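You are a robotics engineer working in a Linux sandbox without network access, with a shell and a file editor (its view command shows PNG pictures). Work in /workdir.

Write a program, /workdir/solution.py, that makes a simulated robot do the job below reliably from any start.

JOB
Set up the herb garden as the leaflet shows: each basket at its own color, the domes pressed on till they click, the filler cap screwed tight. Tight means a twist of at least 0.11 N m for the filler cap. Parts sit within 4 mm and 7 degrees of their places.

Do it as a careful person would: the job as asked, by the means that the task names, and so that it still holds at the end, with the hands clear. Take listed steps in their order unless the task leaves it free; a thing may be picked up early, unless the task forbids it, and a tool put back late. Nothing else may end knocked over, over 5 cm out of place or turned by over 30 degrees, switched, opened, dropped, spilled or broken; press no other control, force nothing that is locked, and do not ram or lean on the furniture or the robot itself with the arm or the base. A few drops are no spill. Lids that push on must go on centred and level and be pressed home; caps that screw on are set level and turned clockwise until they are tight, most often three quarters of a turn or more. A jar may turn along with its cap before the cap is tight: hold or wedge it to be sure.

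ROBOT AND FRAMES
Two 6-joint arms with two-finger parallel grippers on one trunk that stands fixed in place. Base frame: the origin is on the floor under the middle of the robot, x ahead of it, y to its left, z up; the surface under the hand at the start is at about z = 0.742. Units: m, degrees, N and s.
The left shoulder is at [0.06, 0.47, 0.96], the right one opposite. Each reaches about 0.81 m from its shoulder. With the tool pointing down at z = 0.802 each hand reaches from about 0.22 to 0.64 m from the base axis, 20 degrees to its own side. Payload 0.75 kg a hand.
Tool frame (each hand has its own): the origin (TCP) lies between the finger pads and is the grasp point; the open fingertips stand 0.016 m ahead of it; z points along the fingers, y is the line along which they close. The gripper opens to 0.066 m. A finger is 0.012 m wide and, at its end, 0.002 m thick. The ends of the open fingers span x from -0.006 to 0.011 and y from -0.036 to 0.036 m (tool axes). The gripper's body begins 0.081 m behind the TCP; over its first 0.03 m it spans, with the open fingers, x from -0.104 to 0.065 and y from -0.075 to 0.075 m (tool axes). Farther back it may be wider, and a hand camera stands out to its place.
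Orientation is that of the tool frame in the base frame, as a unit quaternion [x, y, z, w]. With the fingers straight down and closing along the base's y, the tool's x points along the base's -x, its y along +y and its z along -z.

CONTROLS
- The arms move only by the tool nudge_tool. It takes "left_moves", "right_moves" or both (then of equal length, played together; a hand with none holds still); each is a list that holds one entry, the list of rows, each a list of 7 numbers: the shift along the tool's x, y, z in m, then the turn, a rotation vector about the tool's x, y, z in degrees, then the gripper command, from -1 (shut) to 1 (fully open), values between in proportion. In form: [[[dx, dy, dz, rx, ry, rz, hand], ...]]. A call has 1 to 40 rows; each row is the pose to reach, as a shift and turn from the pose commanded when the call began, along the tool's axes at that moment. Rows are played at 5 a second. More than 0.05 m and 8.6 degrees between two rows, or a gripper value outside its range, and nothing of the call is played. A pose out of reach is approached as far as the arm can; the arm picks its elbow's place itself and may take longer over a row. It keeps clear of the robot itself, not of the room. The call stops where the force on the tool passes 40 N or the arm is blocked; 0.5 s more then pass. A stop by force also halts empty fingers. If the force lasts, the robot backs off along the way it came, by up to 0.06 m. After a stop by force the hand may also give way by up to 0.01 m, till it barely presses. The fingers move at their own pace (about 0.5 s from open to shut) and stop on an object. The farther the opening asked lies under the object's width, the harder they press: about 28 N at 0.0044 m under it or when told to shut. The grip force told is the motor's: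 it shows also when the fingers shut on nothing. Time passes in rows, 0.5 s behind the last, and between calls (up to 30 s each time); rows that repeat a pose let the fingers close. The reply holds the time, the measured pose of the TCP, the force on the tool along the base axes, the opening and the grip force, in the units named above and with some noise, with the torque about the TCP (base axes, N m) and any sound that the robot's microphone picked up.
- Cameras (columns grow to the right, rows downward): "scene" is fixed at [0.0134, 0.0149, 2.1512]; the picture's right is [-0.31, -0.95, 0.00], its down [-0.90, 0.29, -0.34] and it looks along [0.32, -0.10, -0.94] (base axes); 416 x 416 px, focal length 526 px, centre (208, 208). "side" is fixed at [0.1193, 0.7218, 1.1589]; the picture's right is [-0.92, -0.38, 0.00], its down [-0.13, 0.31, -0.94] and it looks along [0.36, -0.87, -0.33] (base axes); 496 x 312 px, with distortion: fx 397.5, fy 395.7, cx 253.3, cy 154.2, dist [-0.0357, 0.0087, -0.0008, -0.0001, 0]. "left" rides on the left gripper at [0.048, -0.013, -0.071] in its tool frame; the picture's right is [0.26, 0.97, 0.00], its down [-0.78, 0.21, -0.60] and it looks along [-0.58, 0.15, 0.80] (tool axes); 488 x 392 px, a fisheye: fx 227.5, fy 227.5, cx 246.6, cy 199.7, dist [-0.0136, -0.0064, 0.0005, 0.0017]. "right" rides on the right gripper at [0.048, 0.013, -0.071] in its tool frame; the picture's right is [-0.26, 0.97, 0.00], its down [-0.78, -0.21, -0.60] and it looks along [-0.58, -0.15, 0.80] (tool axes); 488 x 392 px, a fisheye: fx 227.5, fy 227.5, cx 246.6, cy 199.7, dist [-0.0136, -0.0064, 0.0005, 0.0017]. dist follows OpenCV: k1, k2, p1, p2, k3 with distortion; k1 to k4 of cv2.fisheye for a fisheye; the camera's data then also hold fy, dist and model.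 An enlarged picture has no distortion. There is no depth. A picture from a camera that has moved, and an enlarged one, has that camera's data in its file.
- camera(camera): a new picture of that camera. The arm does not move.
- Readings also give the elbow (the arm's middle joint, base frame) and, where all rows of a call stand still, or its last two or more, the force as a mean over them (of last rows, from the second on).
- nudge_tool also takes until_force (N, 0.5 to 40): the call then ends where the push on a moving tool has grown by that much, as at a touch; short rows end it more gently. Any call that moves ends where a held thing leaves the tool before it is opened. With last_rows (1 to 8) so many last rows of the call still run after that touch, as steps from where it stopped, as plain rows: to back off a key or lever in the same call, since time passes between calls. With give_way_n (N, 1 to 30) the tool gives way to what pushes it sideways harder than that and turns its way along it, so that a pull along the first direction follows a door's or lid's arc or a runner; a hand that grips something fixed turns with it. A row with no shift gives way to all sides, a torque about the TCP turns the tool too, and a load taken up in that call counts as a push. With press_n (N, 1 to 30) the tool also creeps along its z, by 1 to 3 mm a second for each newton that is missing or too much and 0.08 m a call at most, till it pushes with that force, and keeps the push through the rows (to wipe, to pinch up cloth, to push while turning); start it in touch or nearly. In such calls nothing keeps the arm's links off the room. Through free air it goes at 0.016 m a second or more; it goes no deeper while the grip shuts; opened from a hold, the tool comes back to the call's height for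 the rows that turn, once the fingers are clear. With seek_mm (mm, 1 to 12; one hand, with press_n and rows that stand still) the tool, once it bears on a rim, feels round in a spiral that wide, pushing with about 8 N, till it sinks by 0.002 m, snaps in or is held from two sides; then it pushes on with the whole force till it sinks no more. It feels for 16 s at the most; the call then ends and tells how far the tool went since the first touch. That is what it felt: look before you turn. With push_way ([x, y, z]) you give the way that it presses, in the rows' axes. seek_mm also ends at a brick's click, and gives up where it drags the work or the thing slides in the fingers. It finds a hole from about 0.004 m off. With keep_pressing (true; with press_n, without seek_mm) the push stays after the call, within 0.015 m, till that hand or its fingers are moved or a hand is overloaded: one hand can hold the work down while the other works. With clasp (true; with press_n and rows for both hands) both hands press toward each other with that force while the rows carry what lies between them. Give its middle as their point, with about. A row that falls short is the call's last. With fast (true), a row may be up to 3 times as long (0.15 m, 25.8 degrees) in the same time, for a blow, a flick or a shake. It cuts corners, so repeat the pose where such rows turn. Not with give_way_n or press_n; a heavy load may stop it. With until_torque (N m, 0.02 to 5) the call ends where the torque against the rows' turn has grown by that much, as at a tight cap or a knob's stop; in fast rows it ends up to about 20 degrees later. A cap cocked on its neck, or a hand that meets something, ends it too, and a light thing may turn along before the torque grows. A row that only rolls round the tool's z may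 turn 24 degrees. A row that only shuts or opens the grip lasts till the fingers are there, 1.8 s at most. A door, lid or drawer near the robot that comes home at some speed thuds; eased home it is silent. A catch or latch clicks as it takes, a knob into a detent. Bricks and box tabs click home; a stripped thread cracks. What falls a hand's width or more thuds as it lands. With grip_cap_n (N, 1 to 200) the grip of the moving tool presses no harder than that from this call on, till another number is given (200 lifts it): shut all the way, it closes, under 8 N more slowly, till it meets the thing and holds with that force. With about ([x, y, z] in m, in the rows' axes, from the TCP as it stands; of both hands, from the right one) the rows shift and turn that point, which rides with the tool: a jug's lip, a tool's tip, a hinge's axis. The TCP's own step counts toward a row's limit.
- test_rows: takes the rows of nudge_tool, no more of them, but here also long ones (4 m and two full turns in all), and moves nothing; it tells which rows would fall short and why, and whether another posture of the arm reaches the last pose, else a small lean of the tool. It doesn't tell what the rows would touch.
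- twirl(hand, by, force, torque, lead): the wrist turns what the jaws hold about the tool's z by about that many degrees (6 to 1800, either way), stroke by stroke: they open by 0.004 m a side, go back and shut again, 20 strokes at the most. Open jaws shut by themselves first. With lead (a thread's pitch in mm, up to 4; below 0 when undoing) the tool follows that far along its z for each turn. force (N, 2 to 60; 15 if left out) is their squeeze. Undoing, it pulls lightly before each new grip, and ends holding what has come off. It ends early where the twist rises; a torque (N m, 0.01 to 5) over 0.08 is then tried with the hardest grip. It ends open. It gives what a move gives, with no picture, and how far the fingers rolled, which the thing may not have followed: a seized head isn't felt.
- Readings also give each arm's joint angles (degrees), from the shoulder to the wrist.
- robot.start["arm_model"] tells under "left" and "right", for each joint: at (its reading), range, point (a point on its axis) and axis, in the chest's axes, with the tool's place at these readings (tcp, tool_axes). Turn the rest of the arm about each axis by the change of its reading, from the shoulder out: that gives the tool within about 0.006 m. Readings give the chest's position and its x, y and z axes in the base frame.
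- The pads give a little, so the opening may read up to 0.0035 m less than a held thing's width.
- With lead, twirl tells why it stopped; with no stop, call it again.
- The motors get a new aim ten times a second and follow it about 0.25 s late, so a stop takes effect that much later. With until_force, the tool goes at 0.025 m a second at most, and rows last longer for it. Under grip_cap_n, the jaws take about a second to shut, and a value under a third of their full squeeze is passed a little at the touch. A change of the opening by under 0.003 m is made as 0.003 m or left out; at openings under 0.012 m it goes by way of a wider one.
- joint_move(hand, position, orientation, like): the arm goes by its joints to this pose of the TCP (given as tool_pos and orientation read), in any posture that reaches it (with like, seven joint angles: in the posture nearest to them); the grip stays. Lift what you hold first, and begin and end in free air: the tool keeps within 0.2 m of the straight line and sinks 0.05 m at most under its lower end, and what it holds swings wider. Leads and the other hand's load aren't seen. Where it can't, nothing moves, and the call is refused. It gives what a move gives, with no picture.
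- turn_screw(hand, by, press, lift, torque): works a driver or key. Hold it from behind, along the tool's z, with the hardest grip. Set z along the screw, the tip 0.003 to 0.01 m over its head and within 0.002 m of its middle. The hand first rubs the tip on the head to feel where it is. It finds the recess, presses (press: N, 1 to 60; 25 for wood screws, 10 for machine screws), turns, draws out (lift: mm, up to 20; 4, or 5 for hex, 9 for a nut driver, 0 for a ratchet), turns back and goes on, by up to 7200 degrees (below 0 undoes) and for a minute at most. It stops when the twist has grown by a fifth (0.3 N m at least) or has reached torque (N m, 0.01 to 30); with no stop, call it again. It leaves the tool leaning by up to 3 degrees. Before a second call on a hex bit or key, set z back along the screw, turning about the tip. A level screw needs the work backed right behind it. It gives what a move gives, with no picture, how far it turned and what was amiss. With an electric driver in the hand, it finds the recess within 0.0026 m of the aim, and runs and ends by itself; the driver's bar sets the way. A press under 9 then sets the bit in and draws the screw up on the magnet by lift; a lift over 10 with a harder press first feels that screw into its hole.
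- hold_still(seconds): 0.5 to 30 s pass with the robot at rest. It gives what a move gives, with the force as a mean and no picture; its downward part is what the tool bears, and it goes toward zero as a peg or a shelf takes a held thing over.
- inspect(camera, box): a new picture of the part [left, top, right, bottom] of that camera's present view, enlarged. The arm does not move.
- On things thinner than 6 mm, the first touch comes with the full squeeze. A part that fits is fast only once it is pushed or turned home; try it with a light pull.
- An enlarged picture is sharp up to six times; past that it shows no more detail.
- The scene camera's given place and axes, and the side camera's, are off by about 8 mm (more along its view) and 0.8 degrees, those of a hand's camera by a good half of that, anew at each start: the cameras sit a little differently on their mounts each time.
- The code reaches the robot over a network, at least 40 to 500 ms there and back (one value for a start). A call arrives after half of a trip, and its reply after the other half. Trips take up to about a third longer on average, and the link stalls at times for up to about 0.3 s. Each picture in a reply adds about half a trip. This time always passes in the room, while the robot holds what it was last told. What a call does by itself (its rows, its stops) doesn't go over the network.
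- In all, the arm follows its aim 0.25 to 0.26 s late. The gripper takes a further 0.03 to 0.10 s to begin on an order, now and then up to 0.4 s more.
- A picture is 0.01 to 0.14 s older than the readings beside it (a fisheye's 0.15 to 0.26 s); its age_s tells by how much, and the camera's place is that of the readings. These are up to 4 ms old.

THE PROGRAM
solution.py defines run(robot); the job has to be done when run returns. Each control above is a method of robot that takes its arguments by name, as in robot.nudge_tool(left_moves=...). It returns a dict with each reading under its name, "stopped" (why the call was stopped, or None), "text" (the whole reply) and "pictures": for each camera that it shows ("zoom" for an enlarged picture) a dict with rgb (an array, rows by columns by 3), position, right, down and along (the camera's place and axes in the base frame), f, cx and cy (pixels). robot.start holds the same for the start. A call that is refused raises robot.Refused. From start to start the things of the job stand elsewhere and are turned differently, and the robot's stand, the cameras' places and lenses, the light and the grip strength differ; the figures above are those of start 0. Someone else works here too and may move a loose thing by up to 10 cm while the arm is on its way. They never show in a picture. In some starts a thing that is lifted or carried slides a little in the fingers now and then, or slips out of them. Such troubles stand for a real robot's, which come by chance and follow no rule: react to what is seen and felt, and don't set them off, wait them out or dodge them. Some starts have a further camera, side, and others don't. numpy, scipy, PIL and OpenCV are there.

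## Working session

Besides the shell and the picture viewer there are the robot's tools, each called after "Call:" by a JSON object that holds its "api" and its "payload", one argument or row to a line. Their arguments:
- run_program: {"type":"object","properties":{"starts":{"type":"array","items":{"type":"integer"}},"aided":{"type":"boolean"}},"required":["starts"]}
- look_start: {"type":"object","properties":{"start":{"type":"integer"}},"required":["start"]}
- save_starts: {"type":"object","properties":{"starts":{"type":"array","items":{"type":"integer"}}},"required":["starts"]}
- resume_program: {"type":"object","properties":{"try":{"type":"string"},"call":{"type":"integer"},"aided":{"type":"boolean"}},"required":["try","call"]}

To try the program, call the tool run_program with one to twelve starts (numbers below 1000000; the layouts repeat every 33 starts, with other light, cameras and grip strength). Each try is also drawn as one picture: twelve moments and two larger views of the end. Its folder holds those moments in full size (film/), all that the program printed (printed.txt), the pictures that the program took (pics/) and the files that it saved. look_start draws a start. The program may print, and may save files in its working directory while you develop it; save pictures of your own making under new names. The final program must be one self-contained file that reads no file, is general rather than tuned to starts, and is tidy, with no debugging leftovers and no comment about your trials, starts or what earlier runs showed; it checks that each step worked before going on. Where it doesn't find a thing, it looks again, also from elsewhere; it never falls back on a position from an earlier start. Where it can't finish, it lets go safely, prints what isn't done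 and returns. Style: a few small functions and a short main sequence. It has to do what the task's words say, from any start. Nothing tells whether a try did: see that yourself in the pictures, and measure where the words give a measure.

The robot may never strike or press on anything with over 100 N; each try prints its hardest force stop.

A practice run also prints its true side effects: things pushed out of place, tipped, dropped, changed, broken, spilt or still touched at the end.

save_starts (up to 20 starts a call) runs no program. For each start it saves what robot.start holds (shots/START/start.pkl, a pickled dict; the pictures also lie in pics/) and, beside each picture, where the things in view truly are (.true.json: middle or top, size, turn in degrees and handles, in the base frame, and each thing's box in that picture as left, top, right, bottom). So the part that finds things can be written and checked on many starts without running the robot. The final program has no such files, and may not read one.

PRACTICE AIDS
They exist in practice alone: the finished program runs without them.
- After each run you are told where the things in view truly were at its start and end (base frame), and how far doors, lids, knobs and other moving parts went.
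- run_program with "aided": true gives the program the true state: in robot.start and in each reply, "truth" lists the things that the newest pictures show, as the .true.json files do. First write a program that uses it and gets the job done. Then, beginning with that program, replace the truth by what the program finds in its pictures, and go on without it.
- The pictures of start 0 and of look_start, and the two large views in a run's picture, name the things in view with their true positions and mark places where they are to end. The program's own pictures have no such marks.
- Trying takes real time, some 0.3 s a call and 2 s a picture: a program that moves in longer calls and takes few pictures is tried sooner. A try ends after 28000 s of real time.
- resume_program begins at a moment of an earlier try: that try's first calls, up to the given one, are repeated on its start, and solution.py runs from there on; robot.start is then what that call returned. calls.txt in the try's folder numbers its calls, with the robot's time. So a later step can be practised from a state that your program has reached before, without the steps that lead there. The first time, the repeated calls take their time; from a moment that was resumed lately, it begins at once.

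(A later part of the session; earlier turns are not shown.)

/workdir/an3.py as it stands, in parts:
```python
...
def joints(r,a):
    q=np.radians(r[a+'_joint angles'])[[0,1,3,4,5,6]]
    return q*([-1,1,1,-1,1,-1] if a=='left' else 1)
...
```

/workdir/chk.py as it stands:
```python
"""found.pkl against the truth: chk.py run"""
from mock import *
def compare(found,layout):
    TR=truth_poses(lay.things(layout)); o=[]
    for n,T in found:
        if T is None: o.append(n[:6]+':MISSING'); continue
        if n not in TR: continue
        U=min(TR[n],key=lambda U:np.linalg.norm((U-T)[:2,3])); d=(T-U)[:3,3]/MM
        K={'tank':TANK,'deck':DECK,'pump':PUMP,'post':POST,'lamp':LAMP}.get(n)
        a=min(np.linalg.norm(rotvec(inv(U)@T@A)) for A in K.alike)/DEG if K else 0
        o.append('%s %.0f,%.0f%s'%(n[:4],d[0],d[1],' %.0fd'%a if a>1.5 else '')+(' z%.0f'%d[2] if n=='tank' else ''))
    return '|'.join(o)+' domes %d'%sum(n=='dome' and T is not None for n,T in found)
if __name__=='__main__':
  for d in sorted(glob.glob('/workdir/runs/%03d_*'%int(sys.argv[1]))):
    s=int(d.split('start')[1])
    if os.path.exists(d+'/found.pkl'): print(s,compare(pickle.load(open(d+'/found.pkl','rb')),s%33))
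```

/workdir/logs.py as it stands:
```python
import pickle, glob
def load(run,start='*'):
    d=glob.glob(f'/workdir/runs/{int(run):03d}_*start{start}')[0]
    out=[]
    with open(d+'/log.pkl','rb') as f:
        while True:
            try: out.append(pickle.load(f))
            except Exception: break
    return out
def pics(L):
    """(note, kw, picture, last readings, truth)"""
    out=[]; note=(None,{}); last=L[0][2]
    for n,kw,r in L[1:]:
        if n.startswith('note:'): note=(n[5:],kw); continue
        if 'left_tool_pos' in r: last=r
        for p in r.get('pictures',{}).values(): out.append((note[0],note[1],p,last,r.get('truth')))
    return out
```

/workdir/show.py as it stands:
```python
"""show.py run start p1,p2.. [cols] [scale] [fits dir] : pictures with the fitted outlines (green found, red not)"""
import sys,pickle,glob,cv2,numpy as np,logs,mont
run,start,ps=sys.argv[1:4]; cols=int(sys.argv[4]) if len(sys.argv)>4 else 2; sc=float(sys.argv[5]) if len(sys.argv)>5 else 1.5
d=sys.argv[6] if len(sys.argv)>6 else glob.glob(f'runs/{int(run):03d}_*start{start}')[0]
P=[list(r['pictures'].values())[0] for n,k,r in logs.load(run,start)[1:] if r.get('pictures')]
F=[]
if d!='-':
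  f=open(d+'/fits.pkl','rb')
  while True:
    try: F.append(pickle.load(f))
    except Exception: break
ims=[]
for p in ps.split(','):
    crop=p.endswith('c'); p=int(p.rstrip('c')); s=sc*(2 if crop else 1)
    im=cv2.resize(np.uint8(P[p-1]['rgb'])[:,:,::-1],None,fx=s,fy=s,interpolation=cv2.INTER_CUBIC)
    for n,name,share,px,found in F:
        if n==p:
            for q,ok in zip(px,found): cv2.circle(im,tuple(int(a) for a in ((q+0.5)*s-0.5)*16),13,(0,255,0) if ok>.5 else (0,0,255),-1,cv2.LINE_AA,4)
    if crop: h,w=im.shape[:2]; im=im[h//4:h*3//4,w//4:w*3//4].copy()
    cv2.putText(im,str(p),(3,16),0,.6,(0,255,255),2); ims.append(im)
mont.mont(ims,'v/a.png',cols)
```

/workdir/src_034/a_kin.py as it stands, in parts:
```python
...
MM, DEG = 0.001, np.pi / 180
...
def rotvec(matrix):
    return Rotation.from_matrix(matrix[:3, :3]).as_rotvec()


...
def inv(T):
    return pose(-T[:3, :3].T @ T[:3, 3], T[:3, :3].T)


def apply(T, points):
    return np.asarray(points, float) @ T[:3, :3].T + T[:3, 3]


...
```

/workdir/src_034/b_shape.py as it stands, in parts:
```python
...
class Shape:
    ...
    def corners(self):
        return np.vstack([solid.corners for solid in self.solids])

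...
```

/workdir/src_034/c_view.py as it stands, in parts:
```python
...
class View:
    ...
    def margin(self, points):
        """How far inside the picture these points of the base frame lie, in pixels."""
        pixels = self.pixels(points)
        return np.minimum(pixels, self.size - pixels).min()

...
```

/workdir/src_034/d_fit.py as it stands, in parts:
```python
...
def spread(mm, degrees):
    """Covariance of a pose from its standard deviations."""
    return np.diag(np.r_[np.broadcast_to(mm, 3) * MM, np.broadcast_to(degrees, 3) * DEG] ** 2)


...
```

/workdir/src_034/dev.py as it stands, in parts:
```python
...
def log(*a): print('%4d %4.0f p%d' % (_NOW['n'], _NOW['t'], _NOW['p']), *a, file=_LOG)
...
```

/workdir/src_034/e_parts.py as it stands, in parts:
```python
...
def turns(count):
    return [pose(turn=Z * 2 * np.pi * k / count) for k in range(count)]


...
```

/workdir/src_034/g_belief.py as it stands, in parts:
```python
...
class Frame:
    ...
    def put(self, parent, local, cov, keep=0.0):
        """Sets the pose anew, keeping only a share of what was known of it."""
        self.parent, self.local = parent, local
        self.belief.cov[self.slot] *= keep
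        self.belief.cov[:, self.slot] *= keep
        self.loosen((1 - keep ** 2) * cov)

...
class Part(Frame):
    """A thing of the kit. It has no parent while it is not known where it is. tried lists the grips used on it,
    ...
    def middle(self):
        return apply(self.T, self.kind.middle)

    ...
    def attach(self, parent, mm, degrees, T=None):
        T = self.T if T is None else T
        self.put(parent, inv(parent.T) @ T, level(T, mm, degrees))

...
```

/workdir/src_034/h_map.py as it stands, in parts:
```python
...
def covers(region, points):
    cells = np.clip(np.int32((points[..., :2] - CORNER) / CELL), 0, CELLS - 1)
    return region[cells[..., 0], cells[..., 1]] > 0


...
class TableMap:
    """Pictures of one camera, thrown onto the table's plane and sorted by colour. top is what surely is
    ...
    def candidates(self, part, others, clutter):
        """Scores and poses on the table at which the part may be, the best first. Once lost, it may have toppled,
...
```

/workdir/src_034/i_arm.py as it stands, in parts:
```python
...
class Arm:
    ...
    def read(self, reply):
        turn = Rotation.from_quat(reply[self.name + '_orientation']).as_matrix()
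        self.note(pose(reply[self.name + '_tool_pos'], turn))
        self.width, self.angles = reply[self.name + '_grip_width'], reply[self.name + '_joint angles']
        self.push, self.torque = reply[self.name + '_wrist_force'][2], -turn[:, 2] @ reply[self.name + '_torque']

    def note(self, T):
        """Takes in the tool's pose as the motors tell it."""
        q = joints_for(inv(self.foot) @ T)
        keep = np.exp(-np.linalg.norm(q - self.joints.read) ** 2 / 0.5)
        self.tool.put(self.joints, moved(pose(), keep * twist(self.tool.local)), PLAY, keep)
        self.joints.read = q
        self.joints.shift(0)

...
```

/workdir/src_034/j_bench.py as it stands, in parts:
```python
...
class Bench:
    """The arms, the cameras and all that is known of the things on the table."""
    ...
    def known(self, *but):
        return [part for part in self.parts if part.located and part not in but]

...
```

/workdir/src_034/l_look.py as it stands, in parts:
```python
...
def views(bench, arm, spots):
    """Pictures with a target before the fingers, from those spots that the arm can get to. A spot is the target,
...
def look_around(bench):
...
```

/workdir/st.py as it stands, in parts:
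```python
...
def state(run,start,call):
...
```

```bash
cd /workdir; cat src/dev.py; cat st.py; cat rall.sh; cat shw.py | head -30
```

```text
import pickle as _pickle, time as _time
np.set_printoptions(precision=2, suppress=True, linewidth=220)
_LOG = open('dev.txt', 'w', buffering=1); _NOW = {'t': 0, 'n': 0, 'p': 0}
def log(*a): print('%4d %4.0f p%d' % (_NOW['n'], _NOW['t'], _NOW['p']), *a, file=_LOG)
class Recorder:
    """dev only: logs every call and reply"""
    def __init__(self, robot):
        self._r = robot; self.start = robot.start; self.Refused = robot.Refused
        self._f = open('log.pkl', 'wb')
        _pickle.dump(('start', {}, robot.start), self._f)
    def __getattr__(self, name):
        def call(**kw):
            r = getattr(self._r, name)(**kw)
            _NOW['n'] += 1; _NOW['t'] = r.get('t', _NOW['t']); _NOW['p'] += bool(r.get('pictures')); _NOW['r'] = r
            if r.get('truth'): _NOW['truth'] = r['truth']
            _pickle.dump((name, kw, r), self._f); self._f.flush()
            if not r.get('pictures'):
                for l in r['text'].split('\n'):
                    if l and not l.startswith(('t:', 'left_', 'right_', 'chest', 'left joints', 'right joints')): log('   TEXT', l)
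            return r
        return call
_U6 = np.array([MM] * 3 + [DEG] * 3); _FITS = open('fits.pkl', 'wb')
def _wrap(owner, name, after):
    f = owner[name] if isinstance(owner, dict) else getattr(owner, name)
    def g(*a, **k):
        r = f(*a, **k); after(r, *a, **k); return r
    owner.__setitem__(name, g) if isinstance(owner, dict) else setattr(owner, name, g)
_accept = Bench.accept
def _acc(bench, r, *a):
    name = getattr(r.frame, 'name', '-')
    if r.count:
        log('   fit', r.view.camera.name, name, '%.2f' % r.share, r.count, 'm %.2f' % r.merit, (twist(inv(r.frame.T) @ r.view.T @ r.T) / _U6).round(1))
        _pickle.dump((r.view.number, name, r.share, r.pixels, r.found), _FITS); _FITS.flush()
    return _accept(bench, r, *a)
Bench.accept = _acc
_wrap(View, '__init__', lambda r, v, *a: setattr(v, 'number', _NOW['p']))
_wrap(Arm, 'line', lambda r, arm, T, *a, **k: log('   line', arm.name, 'miss', (arm.tool.T - T)[:3, 3] / MM, rotvec(arm.tool.T @ inv(T)) / DEG, 'F', _NOW['r'][arm.name + '_wrist_force'], 'w %.1f' % (arm.width / MM), k.get('push', a)))
_wrap(globals(), 'travel', lambda r, b, arm, T: log('   travel', arm.name, T[:3, 3], 'miss', (arm.tool.T - T)[:3, 3] / MM, 'q', (arm.joints.read / DEG).round()))
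_wrap(globals(), 'plan', lambda r, b, part, goal: log('PLAN', part.name, part.T[:2, 3], r[0].name, 'tilt %.0f' % (np.arctan2(-(part.T @ r[2])[2, 0], -(part.T @ r[2])[2, 2]) / DEG), 'width', r[1].width, 'stop', None if r[3] is None else r[3][:2, 3]))
_wrap(globals(), 'bring', lambda r, b, arm, seat: _NOW.update(seat=seat))
_wrap(globals(), 'lower', lambda r, b, arm, P, *a: log(' LOWER %.0f' % ((apply(P[-1], arm.load.kind.feet) - apply(_NOW['seat'].T, arm.load.kind.feet))[:, 2].mean() / MM), 'beside %.1f above %.1f' % (r[0] / MM, misfit(arm.load, _NOW['seat'].T)[1] / MM), (twist(inv(_NOW['seat'].T) @ arm.load.T) / _U6).round(1), a))
_wrap(globals(), 'install', lambda r, b, part, seat: r and log('PLACED', part.name, (twist(inv(seat.T) @ part.T) / _U6).round(1)))
_wrap(Trouble, '__init__', lambda r, t, *a: log('TROUBLE', *a))
_wrap(Arm, 'follow', lambda r, arm, *a, **k: k.get('push') == 4 and log('   twist %.2f F' % arm.torque, _NOW['r'][arm.name + '_wrist_force'], 'z %.1f w %.1f' % (arm.tool.T[2, 3] / MM, arm.width / MM)))
_wrap(globals(), 'stroke', lambda r, arm, cap, *a: log(' STROKE', np.int32(r), (twist(cap.local) / _U6).round(1)))
_wrap(globals(), 'label_colours', lambda r, b: log('LABELS', r))
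_wrap(globals(), 'find_again', lambda r, b, part, *a: log('FOUND', part.name, getattr(part.parent, 'name', 'table'), part.middle, part.T[2, :3]))
_wrap(Arm, 'grip', lambda r, arm, *a: log('   grip', a, 'w %.1f' % (arm.width / MM), _NOW['r'][arm.name + '_grasp_force']))
def _state(r, b, *a):
    for arm in b.arms: log('ARM', arm.name, arm.joints.zero / DEG, np.sqrt(np.diag(b.belief.cov)[arm.joints.slot]) / DEG, twist(inv(arm.foot) @ arm.shoulder.T) / _U6)
    log('table', twist(b.table.T) / _U6, 'missing', [p.name for p in b.parts if not p.parent])
    _pickle.dump([(p.name, p.T if p.parent else None) for p in b.parts], open('found.pkl', 'wb'))
_wrap(globals(), 'look_around', _state)
_OBS = open('obs.pkl', 'wb'); _ob = Bench.observe
def _observe(b, view, part):
    d = dict(p=view.number, part=b.parts.index(part), name=part.name, cam=view.camera.name, held=any(a.load is part for a in b.arms), doubt=b.doubt(view, part), jolt=part.jolt(), guess=inv(view.T) @ part.T,
             width=([round(a.width / MM) for a in b.arms if a.camera is view.camera] + [66])[0], local=view.camera.local.copy())
    ok = _ob(b, view, part); d.update(ok=ok, poses=[np.float32(inv(view.T) @ p.T) if p.located else None for p in b.parts], camT=view.T); _pickle.dump(d, _OBS); _OBS.flush(); return ok
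Bench.observe = _observe
import copy as _copy
_STATES = open('states.pkl', 'wb')
def _save(b):
    F = b.belief.frames; plain = lambda o: {k: _copy.deepcopy(v) for k, v in vars(o).items() if isinstance(v, (np.ndarray, float, int))}
    _pickle.dump((_NOW['n'], dict(frames=[(F.index(f.parent) if f.parent else None, plain(f)) for f in F], cov=b.belief.cov,
                 arms=[plain(a) for a in b.arms], top=np.packbits(b.top), clutter=np.packbits(b.clutter))), _STATES); _STATES.flush()
def _load(robot, folder, call):
    start = robot.start; robot.start = _pickle.load(open(folder + '/log.pkl', 'rb'))[2]
    b = Bench(robot); F = b.belief.frames; f = open(folder + '/states.pkl', 'rb'); n = -1
    while n != call: n, s = _pickle.load(f)
    for fr, (p, d) in zip(F, s['frames']): vars(fr).update(d); fr.parent = None if p is None else F[p]
    for a, d in zip(b.arms, s['arms']): vars(a).update({k: v for k, v in d.items() if k == 'command' or np.shape(v) == np.shape(getattr(a, k, None))})
    b.belief.cov = s['cov']; b.top = np.unpackbits(s['top']).reshape(b.top.shape)
    b.clutter = np.unpackbits(s.get('clutter', 0 * s['top'])).reshape(b.top.shape) > 0
    return b
_attempt0 = attempt
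def attempt(work, bench, *a):
    _save(bench); log('STEP', a[0].name); return _attempt0(work, bench, *a)
_run = run
def run(robot):
    t = _time.process_time()
    try: _run(Recorder(robot))
    finally: log('END cpu %.0f' % (_time.process_time() - t))
"""state(run,start,call) -> bench as saved at that call"""
from mock import *
import logs
def state(run,start,call):
    d=glob.glob(f'/workdir/runs/{int(run):03d}_*start{start}')[0]
    class R:
        class Refused(Exception): pass
        start=pickle.load(open(d+'/log.pkl','rb'))[2]
    b=Bench(R); F=b.belief.frames; f=open(d+'/states.pkl','rb'); n=-1
    while n<call: n,s=pickle.load(f)
    for fr,(p,dd) in zip(F,s['frames']): vars(fr).update(dd); fr.parent=None if p is None else F[p]
    for a,dd in zip(b.arms,s['arms']): vars(a).update({k:v for k,v in dd.items() if k=='command' or np.shape(v)==np.shape(getattr(a,k,None))})
    b.belief.cov=s['cov']; b.top=np.unpackbits(s['top']).reshape(b.top.shape); b.clutter=np.unpackbits(s['clutter']).reshape(b.top.shape)>0
    return b
# replays look_around on logged tries
for a in "$@"; do r=${a%:*}; s=${a#*:}; echo -n "$a "; python3 replay.py $r $s "
def _run(robot):
    b=Bench(robot); look_around(b)
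" 2>&1 | tail -2 | cut -c1-330 | tr '\n' ' '; grep -h "^.*ARM" rp/dev.txt | sed 's/  */ /g' | cut -d']' -f1 | cut -d' ' -f6- | tr '\n' ' '; echo; grep -h "ARM" runs/$(printf %03d $r)_*start$s/dev.txt | sed 's/  */ /g' | cut -d']' -f1 | cut -d' ' -f6- | tr '\n' ' '; echo; done
"""shw.py cols scale run:start:p[c],p.. ... : like show.py over several tries"""
import sys,subprocess,cv2,mont,os
cols,sc=int(sys.argv[1]),sys.argv[2]; ims=[]
import pickle,glob,numpy as np,logs
for a in sys.argv[3:]:
    run,start,ps=a.split(':'); d=glob.glob(f'runs/{int(run):03d}_*start{start}')[0]
    P=[list(r['pictures'].values())[0] for n,k,r in logs.load(run,start)[1:] if r.get('pictures')]
    F=[]; f=open(d+'/fits.pkl','rb')
    while True:
        try: F.append(pickle.load(f))
        except Exception: break
    for p in ps.split(','):
        crop='c' in p; raw='r' in p; p=int(p.rstrip('cr')); s=float(sc)*(2 if crop else 1)
        im=cv2.resize(np.uint8(P[p-1]['rgb'])[:,:,::-1],None,fx=s,fy=s,interpolation=cv2.INTER_CUBIC)
        for n,name,share,px,found in F:
            if n==p and not raw:
                for q,ok in zip(px,found): cv2.circle(im,tuple(int(a) for a in ((q+0.5)*s-0.5)*16),13,(0,255,0) if ok>.5 else (0,0,255),-1,cv2.LINE_AA,4)
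        if crop: h,w=im.shape[:2]; u=int(float(os.environ.get('UP',0.1))*h); im=im[h//4-u:h*3//4-u,w//4:w*3//4].copy()
        cv2.putText(im,f'{start}:{p}',(3,16),0,.6,(0,255,255),2); ims.append(im)
    del P
mont.mont(ims,'v/a.png',cols)
```

```bash
cd /workdir; cat > t.py <<'E'
import pickle,numpy as np
np.set_printoptions(precision=3,suppress=True)
for n,T in pickle.load(open('runs/034_start75/found.pkl','rb')):
    if n in('post','tank','lamp','leaflet'): print(n,T[:3,3],T[2,:3],T[:3,2])
E
python3 t.py; python3 shw.py 4 0.7 34:75:1r,2,3,4,5,6,7,8; cat replay.py
```

```text
leaflet [ 0.709 -0.258  0.742] [-0.     0.001  1.   ] [-0.001 -0.     1.   ]
tank [ 0.481 -0.245  0.742] [-0. -0.  1.] [ 0. -0.  1.]
lamp [ 0.559 -0.604  0.741] [-0.    -0.001  1.   ] [-0. -0.  1.]
post [0.978 0.415 0.75 ] [ 0.001  1.    -0.   ] [ 0.592 -0.806 -0.   ]
"""replay.py run start : runs the present sources on a recorded log (replies in order, by method)"""
import sys,os
from chk import *
import logs
class Replay:
    class Refused(Exception): pass
    def __init__(self,L): self.start=L[0][2]; self.L=L; self.i=0
    def __getattr__(self,name):
        def call(**kw):
            for j in range(self.i+1,len(self.L)):
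                if self.L[j][0]==name: self.i=j; return self.L[j][2]
            raise EOFError
        return call
os.makedirs('/workdir/rp',exist_ok=True); os.chdir('/workdir/rp')
import mock; G=vars(mock); exec(compile(open('/workdir/src/dev.py').read(),'dev','exec'),G)
L=logs.load(sys.argv[1],sys.argv[2])
if len(sys.argv)>3: exec(sys.argv[3],G)
try: G['run'](Replay(L))
except EOFError: print('log ended')
os.chdir('/workdir')
if os.path.exists('rp/found.pkl'): print(compare(pickle.load(open('rp/found.pkl','rb')),int(sys.argv[2])%33)); os.remove('rp/found.pkl')
```

View /workdir/v/a.png

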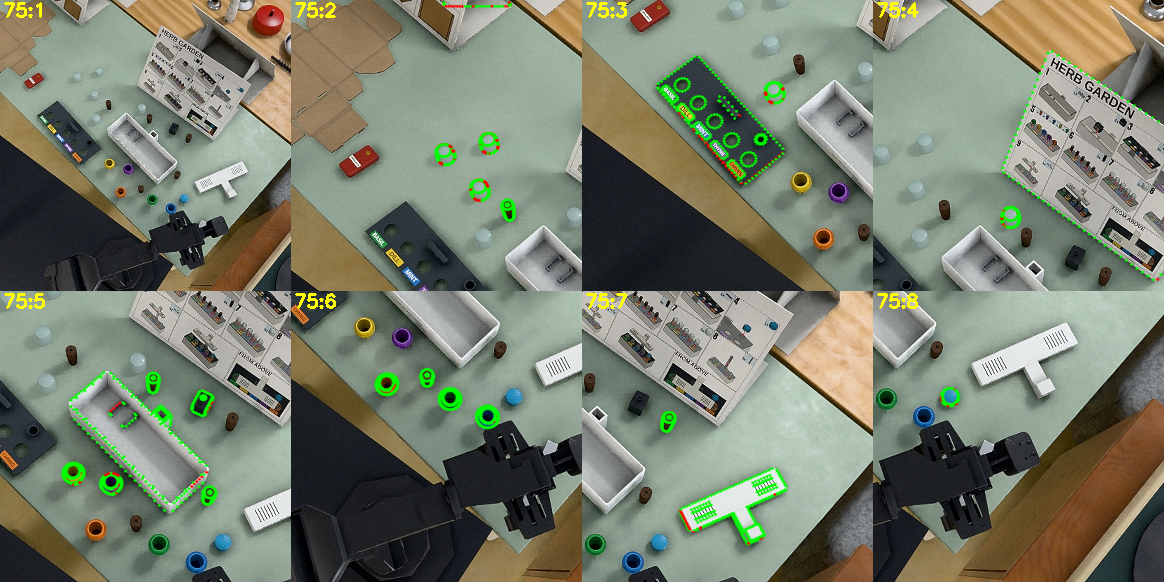

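```bash
cd /workdir; cat > t.py <<'E'
from st import *
b=state(34,75,578)
print(covers(b.clutter,np.array([[0.304,-0.626],[0.26,-0.6],[0.35,-0.65]])))
cv2.imwrite('v/a.png',np.uint8(np.dstack([b.top*120,b.top*120,b.clutter*255])[::-1,::-1]))
E
python3 t.py; cat src/a_kin.py src/i_arm.py src/c_view.py
```

```text
[ True  True  True]
from dataclasses import dataclass
from functools import cache, cached_property
from itertools import islice, product
from operator import itemgetter

import cv2
import numpy as np
from scipy import ndimage
from scipy.optimize import linear_sum_assignment
from scipy.spatial import ConvexHull
from scipy.spatial.transform import Rotation

MM, DEG = 0.001, np.pi / 180
X, Y, Z = np.eye(3)


# ---------------------------------------------------------------- poses

def rot(vector):
    return cv2.Rodrigues(np.asarray(vector, float))[0]


def rotvec(matrix):
    return Rotation.from_matrix(matrix[:3, :3]).as_rotvec()


def pose(place=(0, 0, 0), turn=(0, 0, 0)):
    """4 x 4 pose from a place and a rotation vector or matrix."""
    T = np.eye(4)
    T[:3, :3] = turn if np.ndim(turn) == 2 else rot(turn)
    T[:3, 3] = place
    return T


def inv(T):
    return pose(-T[:3, :3].T @ T[:3, 3], T[:3, :3].T)


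def apply(T, points):
    return np.asarray(points, float) @ T[:3, :3].T + T[:3, 3]


def raised(T, height):
    return pose(height * Z) @ T


def unit(v):
    v = np.asarray(v, float)
    return v / np.maximum(np.linalg.norm(v, axis=-1, keepdims=True), 1e-12)


def cross(a, b):
    return np.array([a[1] * b[2] - a[2] * b[1], a[2] * b[0] - a[0] * b[2], a[0] * b[1] - a[1] * b[0]])


def wrap(angle):
    return (angle + np.pi) % (2 * np.pi) - np.pi


# ---------------------------------------------------------------- moving an arm

PLAY, SPAN, FULL_SPAN = spread(0.35, 0.1), 0.588, 0.603
STIFFNESS = np.array([150, 265, 227, 80, 80, 30])
# A joint rests behind its command by so many degrees: in any case, for each N m of weight,
# for the way that it last turned, and for that way and each N m. The spreads of these follow.
LAG = np.radians([(0, 0, 0.17, 0), (-0.16, -0.12, 0.2, 0.085), (0, -0.09, 0.42, 0), (0, -0.5, 0.15, 0),
                  (0, -0.24, 0.2, 0), (0, 0, 0.2, 0)])
LAG_SPREAD = np.radians([(0.03, 0, 0.06, 0), (0.1, 0.02, 0.1, 0.02), (0.1, 0.02, 0.12, 0), (0.05, 0.1, 0.06, 0),
                         (0.05, 0.1, 0.06, 0), (0.05, 0, 0.06, 0)])


class Arm:
    def __init__(self, link, name, belief):
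        self.link, self.name, self.side = link, name, 1 if name == 'left' else -1
        self.foot = pose((0.06, 0.47 * self.side, 0.96))
        self.home = pose((0.21, 0.58 * self.side, 1.08), Z * 0.6 * self.side) @ pose(turn=Y * np.pi)
        self.shoulder = Frame(belief, None, self.foot, spread(1, (0.1, 0.1, 0)))
        self.joints = Joints(belief, self.shoulder)
        self.tool = Frame(belief, self.joints, pose(), PLAY)
        self.command, self.opening, self.squeeze, self.load, self.hold, self.gaze = None, OPEN, 200, None, None, None
        self.read(link.start)
        self.mount = inv(self.foot @ chain(self.joints.read)[6]) @ View(link.start['pictures'][name], None).given
        self.camera = Camera(link, name, belief, self.tool, self.mount, spread((3, 3.5, 7), 0.25))
        self.lag, self.lag_cov = LAG.T.flatten(), np.diag(LAG_SPREAD.T.flatten() ** 2)

    def read(self, reply):
        turn = Rotation.from_quat(reply[self.name + '_orientation']).as_matrix()
        self.note(pose(reply[self.name + '_tool_pos'], turn))
        self.width, self.angles = reply[self.name + '_grip_width'], reply[self.name + '_joint angles']
        self.push, self.torque = reply[self.name + '_wrist_force'][2], -turn[:, 2] @ reply[self.name + '_torque']

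    def note(self, T):
        """Takes in the tool's pose as the motors tell it."""
        q = joints_for(inv(self.foot) @ T)
        keep = np.exp(-np.linalg.norm(q - self.joints.read) ** 2 / 0.5)
        self.tool.put(self.joints, moved(pose(), keep * twist(self.tool.local)), PLAY, keep)
        self.joints.read = q
        self.joints.shift(0)

    @property
    def holding(self):
        return self.load is not None and self.width > 6 * MM

    def holds(self):
        """The grip as it is now, which is preferred, and as it was meant."""
        return [Grip(inv(self.load.local), self.hold.width, -10), self.hold]

    def shoot(self):
        view = self.camera.shoot()
        self.note(view.given @ inv(self.mount))
        self.camera.fingers = finger_shape(round(self.width / MM))
        return view

    def aim(self, T):
        """The joint readings at which the tool truly is at the pose T."""
        return joints_for(inv(self.shoulder.T @ self.joints.origin) @ T @ inv(self.tool.local)) - self.joints.zero

    def reached(self, q):
        return self.shoulder.T @ self.joints.origin @ chain(q + self.joints.zero)[6] @ self.tool.local

    def lifted(self, T, height, span):
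        """The pose T lifted, and drawn in till the wrist is within the span from the shoulder."""
        wrist = apply(raised(T, height), -HAND * Z) - self.shoulder.T[:3, 3] - self.joints.origin[:3, 3]
        excess = np.hypot(*wrist[:2]) - np.sqrt(max(span ** 2 - wrist[2] ** 2, 0.01))
        return pose(np.r_[-unit(wrist[:2]) * max(excess, 0), height]) @ T

    def ascent(self, T, height, span=SPAN, plumb=0):
        """Joint readings along the way up from the pose T, as far as the arm can go. An outstretched arm draws in,
        but not before the height plumb."""
        poses = [self.lifted(T, h, np.clip(FULL_SPAN - (h - plumb) / 3, SPAN, FULL_SPAN))
                 for h in np.linspace(0, height, int(height / 0.015) + 2)]
        path = self.aim(np.array(poses + [self.lifted(T, height, span)] * (span < SPAN)))
        if not within_limits(path[0]):
            raise Trouble('it is out of reach')
        return path[np.logical_and.accumulate(within_limits(path))]

    def above(self, T, height):
        return self.reached(self.ascent(T, height)[-1])

    def reset(self):
        """Makes the commanded pose known, which all rows are reckoned from."""
        T = self.foot @ chain(self.ascent(self.tool.T, 0.015)[-1])[6]
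        self.read(self.link.call('joint_move', hand=self.name, position=T[:3, 3].tolist(), like=list(self.angles),
                                 orientation=Rotation.from_matrix(T[:3, :3]).as_quat().tolist()))
        self.command = joints_for(inv(self.foot) @ T)

    def play(self, commands):
        """Sends joint commands as rows."""
        self.gaze = None
        for first in range(0, len(commands), 40):
            start, batch = inv(chain(self.command)[6]), commands[first:first + 40]
            rows = [[*twist(start @ chain(q)[6]) / (1, 1, 1, DEG, DEG, DEG), 2 * self.opening / OPEN - 1] for q in batch]
            reply = self.link.call('nudge_tool', grip_cap_n=self.squeeze, **{self.name + '_moves': [np.array(rows).tolist()]})
            self.read(reply)
            self.command = self.joints.read if reply['stopped'] else batch[-1]
            if reply['stopped']:
                raise Trouble(reply['stopped'])

    def follow(self, path, pace, push=None):
        """Moves along joint readings, leading each joint by its lag. A move that may touch something
        is given a push: the force in N with which it bears down."""
        if not within_limits(path).all():
            raise Trouble('it is out of reach')
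        commands, last = [self.command], self.joints.read
        lift = (self.load.kind.weight if self.load else 0) - (push or 0)
        for q in path:
            frames, way = chain(q), np.tanh((q - last) * len(path) / (0.05 * DEG))
            load = weight(frames)
            terms = np.hstack([np.diag(term) for term in (np.ones(6), load, way, way * np.abs(load))])
            lead = terms @ self.lag + lift * jacobian(frames)[2] / STIFFNESS
            commands += [last + lead, q + lead]
            last = q
        self.play(timed(np.array(commands), pace))
        if push is None:
            if np.linalg.norm((self.tool.T - self.reached(last))[:3, 3]) > 0.015:
                raise Trouble('something is in the way')
            self.learn(terms, np.abs(way) > 0.7, last - self.joints.read, np.linalg.norm(last - commands[0]))

    def learn(self, terms, driven, miss, stride):
        """Improves the lags from where a move through free air has ended."""
        back = np.linalg.pinv(jacobian(chain(self.joints.read)), 0.01)
        scatter = back @ spread((0.6, 0.6, 1), 0.12) @ back.T + (0.06 * DEG) ** 2 * np.eye(6)
        self.lag_cov[:6, :6] += min(0.05 + stride, 0.6) * scatter
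        H = terms[driven]
        gain = self.lag_cov @ H.T @ np.linalg.inv(H @ self.lag_cov @ H.T + scatter[driven][:, driven])
        self.lag += gain @ np.clip(miss[driven], -DEG, DEG)
        self.lag_cov -= gain @ H @ self.lag_cov

    def line(self, goal, push=None):
        step = twist(inv(self.tool.T) @ goal)
        count = int(max(np.linalg.norm(step[:3]) / 0.012, np.linalg.norm(step[3:]) / 0.1)) + 1
        self.follow(self.aim(np.array([moved(self.tool.T, step * (k + 1) / count) for k in range(count)])), 0.5, push)

    def rise(self, height, plumb=0):
        path = self.ascent(self.tool.T, plumb + height, plumb=plumb)
        self.follow(path[len(path) > 1:], 0.5, push=0)

    def grip(self, opening, squeeze=200):
        self.opening, self.squeeze = min(opening, OPEN), squeeze
        self.play([self.command] * 3)


def timed(path, pace):
    """Rows along a path of joint commands that start and end gently and keep to the limits of a row."""
    poses = [chain(q)[6] for q in path]
    steps = np.array([twist(inv(a) @ b) for a, b in zip(poses, poses[1:])])
    lengths = np.max([np.linalg.norm(steps[:, :3], axis=1) / 0.042, np.linalg.norm(steps[:, 3:], axis=1) / (8 * DEG),
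                      np.abs(np.diff(path, axis=0)).max(1) / (12 * DEG)], 0)
    count = int(lengths.sum() / pace) + 3
    speeds = np.minimum(np.minimum(np.arange(count) + 1, count - np.arange(count)) / 3, 1)
    marks = np.r_[np.cumsum(speeds) / speeds.sum(), 1] * lengths.sum()
    return np.column_stack([np.interp(marks, np.r_[0, np.cumsum(lengths)], joint) for joint in path.T])


# ---------------------------------------------------------------- pictures

def contrast(slope):
    return np.sqrt(slope.mean(-1) ** 2 + 2 * slope.var(-1))


class View:
    """A picture with its lens and the camera's pose as the robot gives it."""

    def __init__(self, picture, camera, whole=None):
        self.rgb = np.asarray(picture['rgb'], np.float32)
        self.size = np.array(self.rgb.shape[1::-1])
        self.f = np.array([picture['f'], picture.get('fy', picture['f'])])
        self.centre = np.array([picture['cx'], picture['cy']]) - 0.5
        self.fisheye = picture['dist'] if picture.get('model') == 'fisheye' else None
        axes = np.column_stack([picture['right'], picture['down'], picture['along']])
        self.given = pose(picture['position'], Rotation.from_matrix(axes).as_matrix())
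        self.camera, self.aim = camera, inv((whole or self).given) @ self.given

    @property
    def T(self):
        return self.camera.T @ self.aim

    def pixels(self, points):
        """Pixels of points in the base frame."""
        return self.project(apply(inv(self.T), points))

    def project(self, points):
        """Pixels of points in the camera's frame."""
        flat, depth = points[..., :2], points[..., 2:]
        if self.fisheye is None:
            return self.centre + self.f * flat / np.maximum(depth, 1e-3)
        r = np.hypot(flat[..., :1], flat[..., 1:]) + 1e-12
        angle = np.arctan2(r, depth)
        return self.centre + self.f * flat * (self.bend(angle) * angle / r)

    def bend(self, angle):
        k, square = self.fisheye, np.minimum(angle, 1.4) ** 2
        return 1 + square * (k[0] + square * (k[1] + square * (k[2] + square * k[3])))

    def rays(self, pixels):
        flat = (np.asarray(pixels, float) - self.centre) / self.f
        if self.fisheye is None:
            return unit(np.concatenate([flat, np.ones_like(flat[..., :1])], -1))
        angle = r = np.linalg.norm(flat, axis=-1, keepdims=True) + 1e-12
        for _ in range(4):
            angle = r / self.bend(angle)
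        return np.concatenate([flat / r * np.sin(angle), np.cos(angle)], -1)

    def shows(self, pixels, border=3):
        inside = ((pixels > border) & (pixels < self.size - 1 - border)).all(-1)
        if self.fisheye is not None:
            inside &= np.linalg.norm(pixels - self.centre, axis=-1) < 0.49 * self.size[0] - border
        return inside

    def margin(self, points):
        """How far inside the picture these points of the base frame lie, in pixels."""
        pixels = self.pixels(points)
        return np.minimum(pixels, self.size - pixels).min()

    def around(self, point, radius):
        """Middle and half side of a square in the picture that holds all within the radius of a point."""
        return self.pixels(point), self.f[0] * radius / np.linalg.norm(point - self.T[:3, 3])

    def sample(self, pixels, image=None):
        image = self.rgb if image is None else image
        grid = np.asarray(pixels, np.float32).reshape(len(pixels), -1, 2)
        values = cv2.remap(image, grid, None, cv2.INTER_LINEAR, borderMode=cv2.BORDER_REPLICATE)
        return values.reshape(np.shape(pixels)[:-1] + image.shape[2:])

    def outline(self, edges, T):
        """Pixels and outward normals of edge points of a part whose pose in the camera is T."""
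        points = apply(T, edges[:, :3])
        pixels = self.project(points)
        along = unit(self.project(points + 1e-4 * edges[:, 3:6] @ T[:3, :3].T) - pixels)
        outward = self.project(points + 1e-4 * edges[:, 6:9] @ T[:3, :3].T) - pixels
        normals = along[:, ::-1] * (1, -1)
        return pixels, normals * np.where((normals * outward).sum(1) < 0, -1, 1)[:, None]

    @cached_property
    def grain(self):
        width, height = self.size // 6
        sizes = contrast(np.diff(cv2.blur(self.rgb, (2, 3))[height:-height, width:-width], axis=1))
        return np.percentile(sizes[sizes > 0], 30) if sizes.any() else 1

    def steps(self, pixels, normals, signs, reach):
        """Offsets and strengths of the colour steps along each normal, a row for each point.
        At a strength of 1 a step can just be told from the picture's grain."""
        offsets = np.arange(-np.ceil(reach) - 1.5, np.ceil(reach) + 1.6, 0.5)
        line = pixels[:, None] + offsets[:, None] * normals[:, None]
        along = (normals[:, ::-1] * (1, -1))[:, None]
        colours = sum(self.sample(line + k * along) for k in (-1, 0, 1)) / 3
        colours = ndimage.gaussian_filter1d(colours, 0.8, axis=1, mode='nearest')
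        slope = colours[:, 2:] - colours[:, :-2]
        light, size = slope.mean(2), contrast(slope)
        before, here, after = size[:, :-2], size[:, 1:-1], size[:, 2:]
        peak = (here > before) & (here >= after) & (light[:, 1:-1] * signs[:, None] >= 0)
        shift = 0.25 * (after - before) / np.maximum(2 * here - before - after, 1e-6)
        strength = np.where(peak, here / (0.006 * (colours[:, 2:-2].mean(2) + 40) + 2.5 * self.grain), 0)
        return offsets[2:-2] + np.clip(shift, -0.5, 0.5), strength
```

View /workdir/v/a.png

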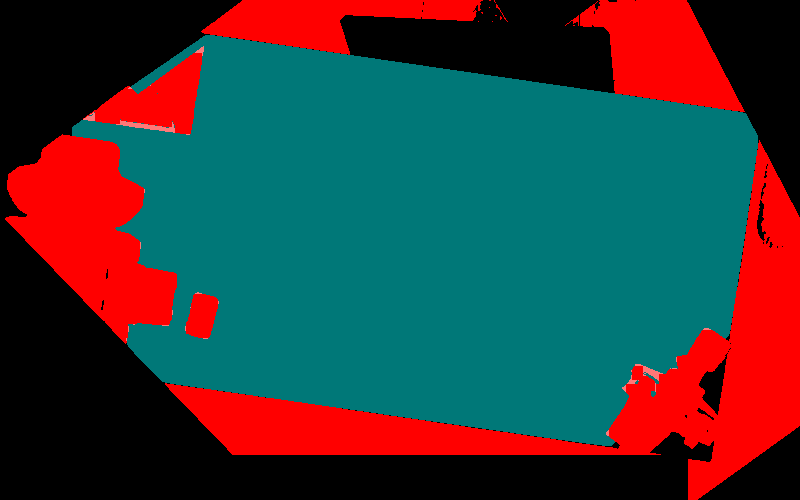

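```bash
cd /workdir; cat src/d_fit.py | sed -n 1,114p; sed -n '/^class Part/,/^class Link/p' src/g_belief.py; cat logs.py; ls runs | awk -F_ '{print $1}' | uniq -c | tr '\n' ' '; df -h . | tail -1
```

```text
# ---------------------------------------------------------------- fitting outlines

def twist(T):
    return np.r_[T[:3, 3], rotvec(T)]


def moved(T, step):
    """The pose T after a small shift and turn along its own axes."""
    return T @ pose(step[:3], step[3:])


def carry(T):
    """Takes a small shift and turn in T's axes into those of the frame that T is given in."""
    A = np.zeros((6, 6))
    A[:3, :3] = A[3:, 3:] = T[:3, :3]
    A[:3, 3:] = np.cross(T[:3, 3], T[:3, :3].T).T
    return A


def spread(mm, degrees):
    """Covariance of a pose from its standard deviations."""
    return np.diag(np.r_[np.broadcast_to(mm, 3) * MM, np.broadcast_to(degrees, 3) * DEG] ** 2)


def slopes(view, points, normals, T):
    """How far each edge point moves along its normal, in pixels, for each small change of T."""
    local = apply(T, points)
    shifts = view.project(local[:, None] + 1e-5 * T[:3, :3].T) - view.project(local)[:, None]
    linear = (shifts * normals[:, None]).sum(2) / 1e-5
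    return np.hstack([linear, np.cross(points, linear)])


def search(view, edges, T, cov):
    """The pose within the spread cov around T at which most edge points lie on a colour step."""
    edges = edges[::len(edges) // 150 + 1]
    pixels, normals = view.outline(edges, T)
    root = np.linalg.cholesky(cov + 1e-14 * np.eye(6))
    J = slopes(view, edges[:, :3], normals, T) @ root
    reach = int(np.clip(3.5 * np.linalg.norm(J, axis=1).max() + 3, 4, 70))
    offsets, strengths = view.steps(pixels, normals, edges[:, 9], reach)
    marks = np.sqrt(np.clip((strengths - 0.5) / 4, 0, 1)).astype(np.float32)
    _, sizes, axes = np.linalg.svd(J / np.sqrt(len(J)), full_matrices=False)
    rows, rng = np.arange(len(edges)), np.random.default_rng(0)
    best, width, count = np.zeros((1, 6)), np.inf, 3000
    for blur in np.maximum(sizes[0] / np.array([5, 8, 14, 25, 50]), 0.7):
        soft = np.minimum(cv2.GaussianBlur(marks, (0, 1), 2 * blur) * 5 * blur, 1)
        soft = soft - 0.5 * np.minimum(cv2.GaussianBlur(marks, (0, 1), 8 * blur) * 5 * blur, 1)
        noise = rng.standard_normal((count, len(sizes))) * np.minimum(width / (sizes + 1e-9), 1.2 if count > 1500 else 0.4)
        tries = np.vstack([best, best[rng.integers(len(best), size=count)] + noise @ axes])
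        columns = np.clip((2 * tries @ J.T + marks.shape[1] / 2).astype(int), 0, marks.shape[1] - 1)
        scores = soft[rows, columns].mean(1) - 0.004 * (tries ** 2).sum(1)
        best, width, count = tries[np.argsort(-scores)[:30]], blur, 1000
    return moved(T, root @ best[0])


def stretches(pixels, normals):
    """How much of the outline each edge point stands for; edges that fall together count once."""
    gaps = pixels - pixels[:, None]
    in_line = (np.abs((gaps * normals[:, None]).sum(2)) < 1.5) & (np.abs(normals @ normals.T) > 0.9)
    return 1 / (in_line * np.exp(-(gaps ** 2).sum(2) / 128)).sum(1)


class Fit:
    """Pose T of a part in a camera, found from a guess with the spread cov.

    share is the part of its outline that was found, and merit ranks fits of one part in one picture. info is the
    inverse covariance that the picture alone gives, pull the step from T to the picture's own best pose, times info.
    """

    def __init__(self, view, frame, edges_at, guess, cov):
        self.view, self.frame, self.T = view, frame, guess
        self.share, self.merit, self.count, self.middle = 0.0, -np.inf, 0, np.zeros(3)
        edges = edges_at(guess)
        if len(edges) < 8:
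            return
        T, prior = search(view, edges, guess, cov), np.linalg.inv(cov + 1e-14 * np.eye(6))
        for reach in (3, 2, 1.2):
            edges = edges_at(T)
            if len(edges) < 8:
                return
            pixels, normals = view.outline(edges, T)
            J = slopes(view, edges[:, :3], normals, T)
            grain = np.hypot(0.45, 0.2 * MM * np.linalg.norm(J[:, :3], axis=1))
            offsets, strengths = view.steps(pixels, normals, edges[:, 9], 3 * reach * grain.max())
            rows, step = np.arange(len(edges)), np.zeros(6)
            for _ in range(3):
                gaps = (offsets - (J @ step)[:, None]) / grain[:, None]
                pick = (np.minimum(strengths, 7) * np.exp(-0.25 * (gaps / reach) ** 2)).argmax(1)
                gap, clear = gaps[rows, pick], np.clip(strengths[rows, pick] - 0.5, 0, 1)
                weights = clear / (1 + (gap / reach) ** 2) ** 2 / grain ** 2 * min(0.5, 40 / len(edges))
                info, pull = J.T @ (J * weights[:, None]), J.T @ (weights * offsets[rows, pick])
                step = np.linalg.solve(info + prior, pull + prior @ twist(inv(T) @ guess))
            T = moved(T, step)
        self.T, self.info, self.pull, self.count = T, info, pull - info @ step, len(edges)
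        self.pixels, self.middle, self.found = pixels, edges[:, :3].mean(0), clear * (np.abs(gap) < 2)
        lengths = stretches(pixels, normals) * np.where(np.abs(edges[:, 9]) > 1, self.found + 0.01, 1)
        hits = np.sqrt(np.clip((strengths[rows, pick] - 0.5) / 4, 1e-6, 1)) * np.exp(-(gap / 1.7) ** 2)
        self.share, self.merit = self.found @ lengths / lengths.sum(), np.log(hits @ lengths / np.sqrt(lengths.sum()) + 1e-9)


def wide_fit(view, frame, edges_at, cov, tries):
    """The best fit from several starts within a spread that is too wide for one; a far one has less merit."""
    def worth(fit):
        off = twist(inv(guess) @ fit.T)
        return fit.merit - 0.05 * np.sqrt(off @ np.linalg.solve(cov, off))
    guess = inv(view.T) @ frame.T
    edges = edges_at(guess)
    fits = [Fit(view, frame, lambda T: edges[::len(edges) // 300 + 1], moved(guess, step * (k > 0)), cov)
            for k, step in enumerate(np.random.default_rng(0).multivariate_normal(np.zeros(6), cov * tries / 40, tries))]
    fit = Fit(view, frame, edges_at, max(fits, key=worth).T, cov / 16)
    fit.merit = worth(fit)
    return fit
class Part(Frame):
    """A thing of the kit. It has no parent while it is not known where it is. tried lists the grips used on it,
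    missed the poses at which it was sought in vain."""

    def __init__(self, belief, name, kind, colour):
        self.name, self.kind, self.colour = name, kind, colour
        self.tried, self.missed, self.lost_at = [], [], None
        super().__init__(belief, None, pose(), spread(0, 0))

    @property
    def located(self):
        return self.parent.located if isinstance(self.parent, Part) else self.parent is not None

    @property
    def middle(self):
        return apply(self.T, self.kind.middle)

    @property
    def toppled(self):
        return self.T[2, :3] @ self.kind.rests[0][2, :3] < 0.9

    def loosen(self, cov):
        free = np.r_[np.ones(5), not self.kind.round]
        super().loosen(cov * free * free[:, None])

    def attach(self, parent, mm, degrees, T=None):
        T = self.T if T is None else T
        self.put(parent, inv(parent.T) @ T, level(T, mm, degrees))

    def lose(self):
        self.lost_at = self.middle if self.located else self.lost_at
        self.put(None, pose(), spread(0, 0))

    def surprise(self):
        """How much speaks against the part being found at its present pose."""
        again = sum(np.linalg.norm((T - self.T)[:3, 3]) < 0.015 and T[2, :3] @ self.T[2, :3] > 0.9 for T in self.missed)
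        far = 0 if self.lost_at is None else min(0.1 + np.linalg.norm(self.middle - self.lost_at), 0.4)
        return far + 0.1 * self.toppled + 0.2 * min(again, 2)

    def jolt(self):
        """How the part may move unnoticed: by sliding on the table, in the fingers or in its seat."""
        if not self.parent.parent:
            return level(self.T, (5, 5, 0.2), (0.2, 0.2, 4))
        if isinstance(self.parent, Part):
            return spread((1.5, 1.5, 3), 3)
        A = carry(inv(self.local) @ pose(TIP))
        return A @ spread((3, 0.5, 4), (4, 12, 4)) @ A.T + level(self.T, (0, 0, 3.5), 0)

    def slide(self, mm, degrees):
        """Allows for the part having slid on what it stands on."""
        self.loosen(level(self.T, (mm, mm, 0), (0, 0, degrees)))


class Trouble(Exception):
    """A step did not go as planned."""


class Link:
import pickle, glob
def load(run,start='*'):
    d=glob.glob(f'/workdir/runs/{int(run):03d}_*start{start}')[0]
    out=[]
    with open(d+'/log.pkl','rb') as f:
        while True:
            try: out.append(pickle.load(f))
            except Exception: break
    return out
def pics(L):
    """(note, kw, picture, last readings, truth)"""
    out=[]; note=(None,{}); last=L[0][2]
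    for n,kw,r in L[1:]:
        if n.startswith('note:'): note=(n[5:],kw); continue
        if 'left_tool_pos' in r: last=r
        for p in r.get('pictures',{}).values(): out.append((note[0],note[1],p,last,r.get('truth')))
    return out
      1 003       1 004       1 005       4 006       2 007       2 008       4 009       2 010       1 011       1 012       1 013       5 014       1 015       1 016       2 017       6 018       1 019       8 020       8 021       1 022       1 023       1 024       1 025       1 026       1 027       1 028       8 029       1 033      12 034 /dev/vda        252G   20G   62G  24% /
```

```bash
cd /workdir; cat > fstat.py <<'E'
"""fstat.py run start : figures of true and false finds -> fs/run_start.pkl"""
import sys,os,pickle,glob
from mock import *
import mock
def load(run,start,n=400):
    d=glob.glob(f'/workdir/runs/{int(run):03d}_*start{start}')[0]; out=[]
    with open(d+'/log.pkl','rb') as f:
        for _ in range(n):
            try: out.append(pickle.load(f))
            except Exception: break
    return out
class Replay:
    class Refused(Exception): pass
    def __init__(self,L): self.start=L[0][2]; self.L=L; self.i=0
    def __getattr__(self,name):
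        def call(**kw):
            for j in range(self.i+1,len(self.L)):
                if self.L[j][0]==name: self.i=j; return self.L[j][2]
            raise EOFError
        return call
OUT=[]
def best(b,views,chart,part,others):
    def trial(score,T):
        part.attach(b.table,(4,4,.1),(.1,.1,5),b.table.T@T)
        v=max(views,key=lambda view:view.margin(apply(part.T,part.kind.shape.corners())))
        fit=b.fit(v,part)
        return dict(worth=(fit.share>.5)*(score+fit.share),score=score,T=T,share=fit.share,count=fit.count,merit=fit.merit,at=part.middle,margin=v.margin(apply(part.T,part.kind.shape.corners())),
                    pose=v.T@fit.T,mid=v.margin(part.middle[None]))
    tr=[trial(*c) for c in chart.candidates(part,others,b.clutter)[:6]]
    if not tr: return None
    r=max(tr,key=lambda d:d['worth'])
    if r['share']<.85 and not part.kind.round:
        T=r['T']; tr+=[trial(r['score']-.15,pose(T[:3,3])@U@pose(turn=T[:3,:3])) for U in turns(18)]; r=max(tr,key=lambda d:d['worth'])
    part.put(None,pose(),spread(0,0)); return r
def stat(b,views,cam,true=True):
    chart=TableMap(views,b.table,b.known()); all_=list(b.parts)
    for sp in b.spare:
        r=best(b,views,chart,sp,b.known())
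        if r: OUT.append(dict(r,name=sp.name,cam=cam,true=False))
    for p in b.known() if true else []:
        if max(v.margin(p.middle[None]) for v in views)<0: continue
        sp=[s for s in b.spare if s.name==p.name][0]; b.parts.remove(p)
        r=best(b,views,chart,sp,b.known()); b.parts=list(all_)
        if r: OUT.append(dict(r,name=p.name,cam=cam,true=np.linalg.norm(r['at']-p.middle)<.02,asked=True,far=np.linalg.norm(p.middle-views[0].T[:3,3]),
                              turn=0 if p.kind.round else min(np.linalg.norm(rotvec(U)) for U in inv(p.T)@r['pose']@p.kind.alike)/DEG))
run,start=sys.argv[1:3]
b=Bench(Replay(load(run,start)))
b.spare=[Part(b.belief,p.name,p.kind,p.colour) for p in {p.name:p for p in b.parts}.values()]
shots=[]; v0=mock.views
def views2(bench,arm,spots):
    for v in v0(bench,arm,spots):
        yield v
        shots.append((v,arm,arm.joints.read.copy()))
mock.views=views2
o0=Bench.overview; ov=[]
Bench.overview=lambda s: ov.append(o0(s)) or ov[-1]
look_around(b)
stat(b,ov[0],'scene')
for k,(v,arm,q) in enumerate(shots):
    if k%5 in (1,3):
        arm.note(v.given@inv(arm.mount)); stat(b,[v],arm.name)
os.makedirs('fs',exist_ok=True); pickle.dump([dict(d,run=run,start=start) for d in OUT],open(f'fs/{run}_{start}.pkl','wb'))
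E
time python3 fstat.py 34 76 2>&1 | tail -3; head -20 mock.py
```

```text
"""kinematic mock: ideal arms, faked perception"""
import os; os.environ["OPENBLAS_NUM_THREADS"]="1"; os.environ["OMP_NUM_THREADS"]="1"
import glob, sys, pickle, lay, time, traceback
for _f in sorted(glob.glob('/workdir/src/[a-y]_*.py')): exec(compile(open(_f).read(),_f,'exec'))
np.set_printoptions(precision=2,suppress=True,linewidth=220)
def truth_poses(things):
    out={}
    for t in things:
        n=t['name']; key={'herb garden tank':'tank','garden pump':'pump','herb garden deck':'deck','peat sponge':'sponge','lamp post':'post','grow lamp':'lamp','filler cap':'filler cap'}.get(n,n.replace(' pod',''))
        T=pose((*t['centre'][:2],t['foot_top_z'][0]),Z*t['yaw']*DEG)
        if key=='tank': T=T@pose((0,-.0125,0))
        if key=='post': T=T@POST.rests[0]
        out.setdefault(key,[]).append(T)
    return out
class Mock:
    class Refused(Exception): pass
    def __init__(self,i):
        self.start=pickle.load(open(f'/workdir/shots/{i}/start.pkl','rb')); s=self.start; self.t=0; self.n=0; self.p=0
        self.cmd={a:pose(s[a+'_tool_pos'],Rotation.from_quat(s[a+'_orientation']).as_matrix()) for a in ('left','right')}
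        self.mount={a:inv(self.cmd[a])@View(s['pictures'][a],None).given for a in self.cmd}
real	0m21.674s
user	0m21.420s
sys	0m0.511s
```

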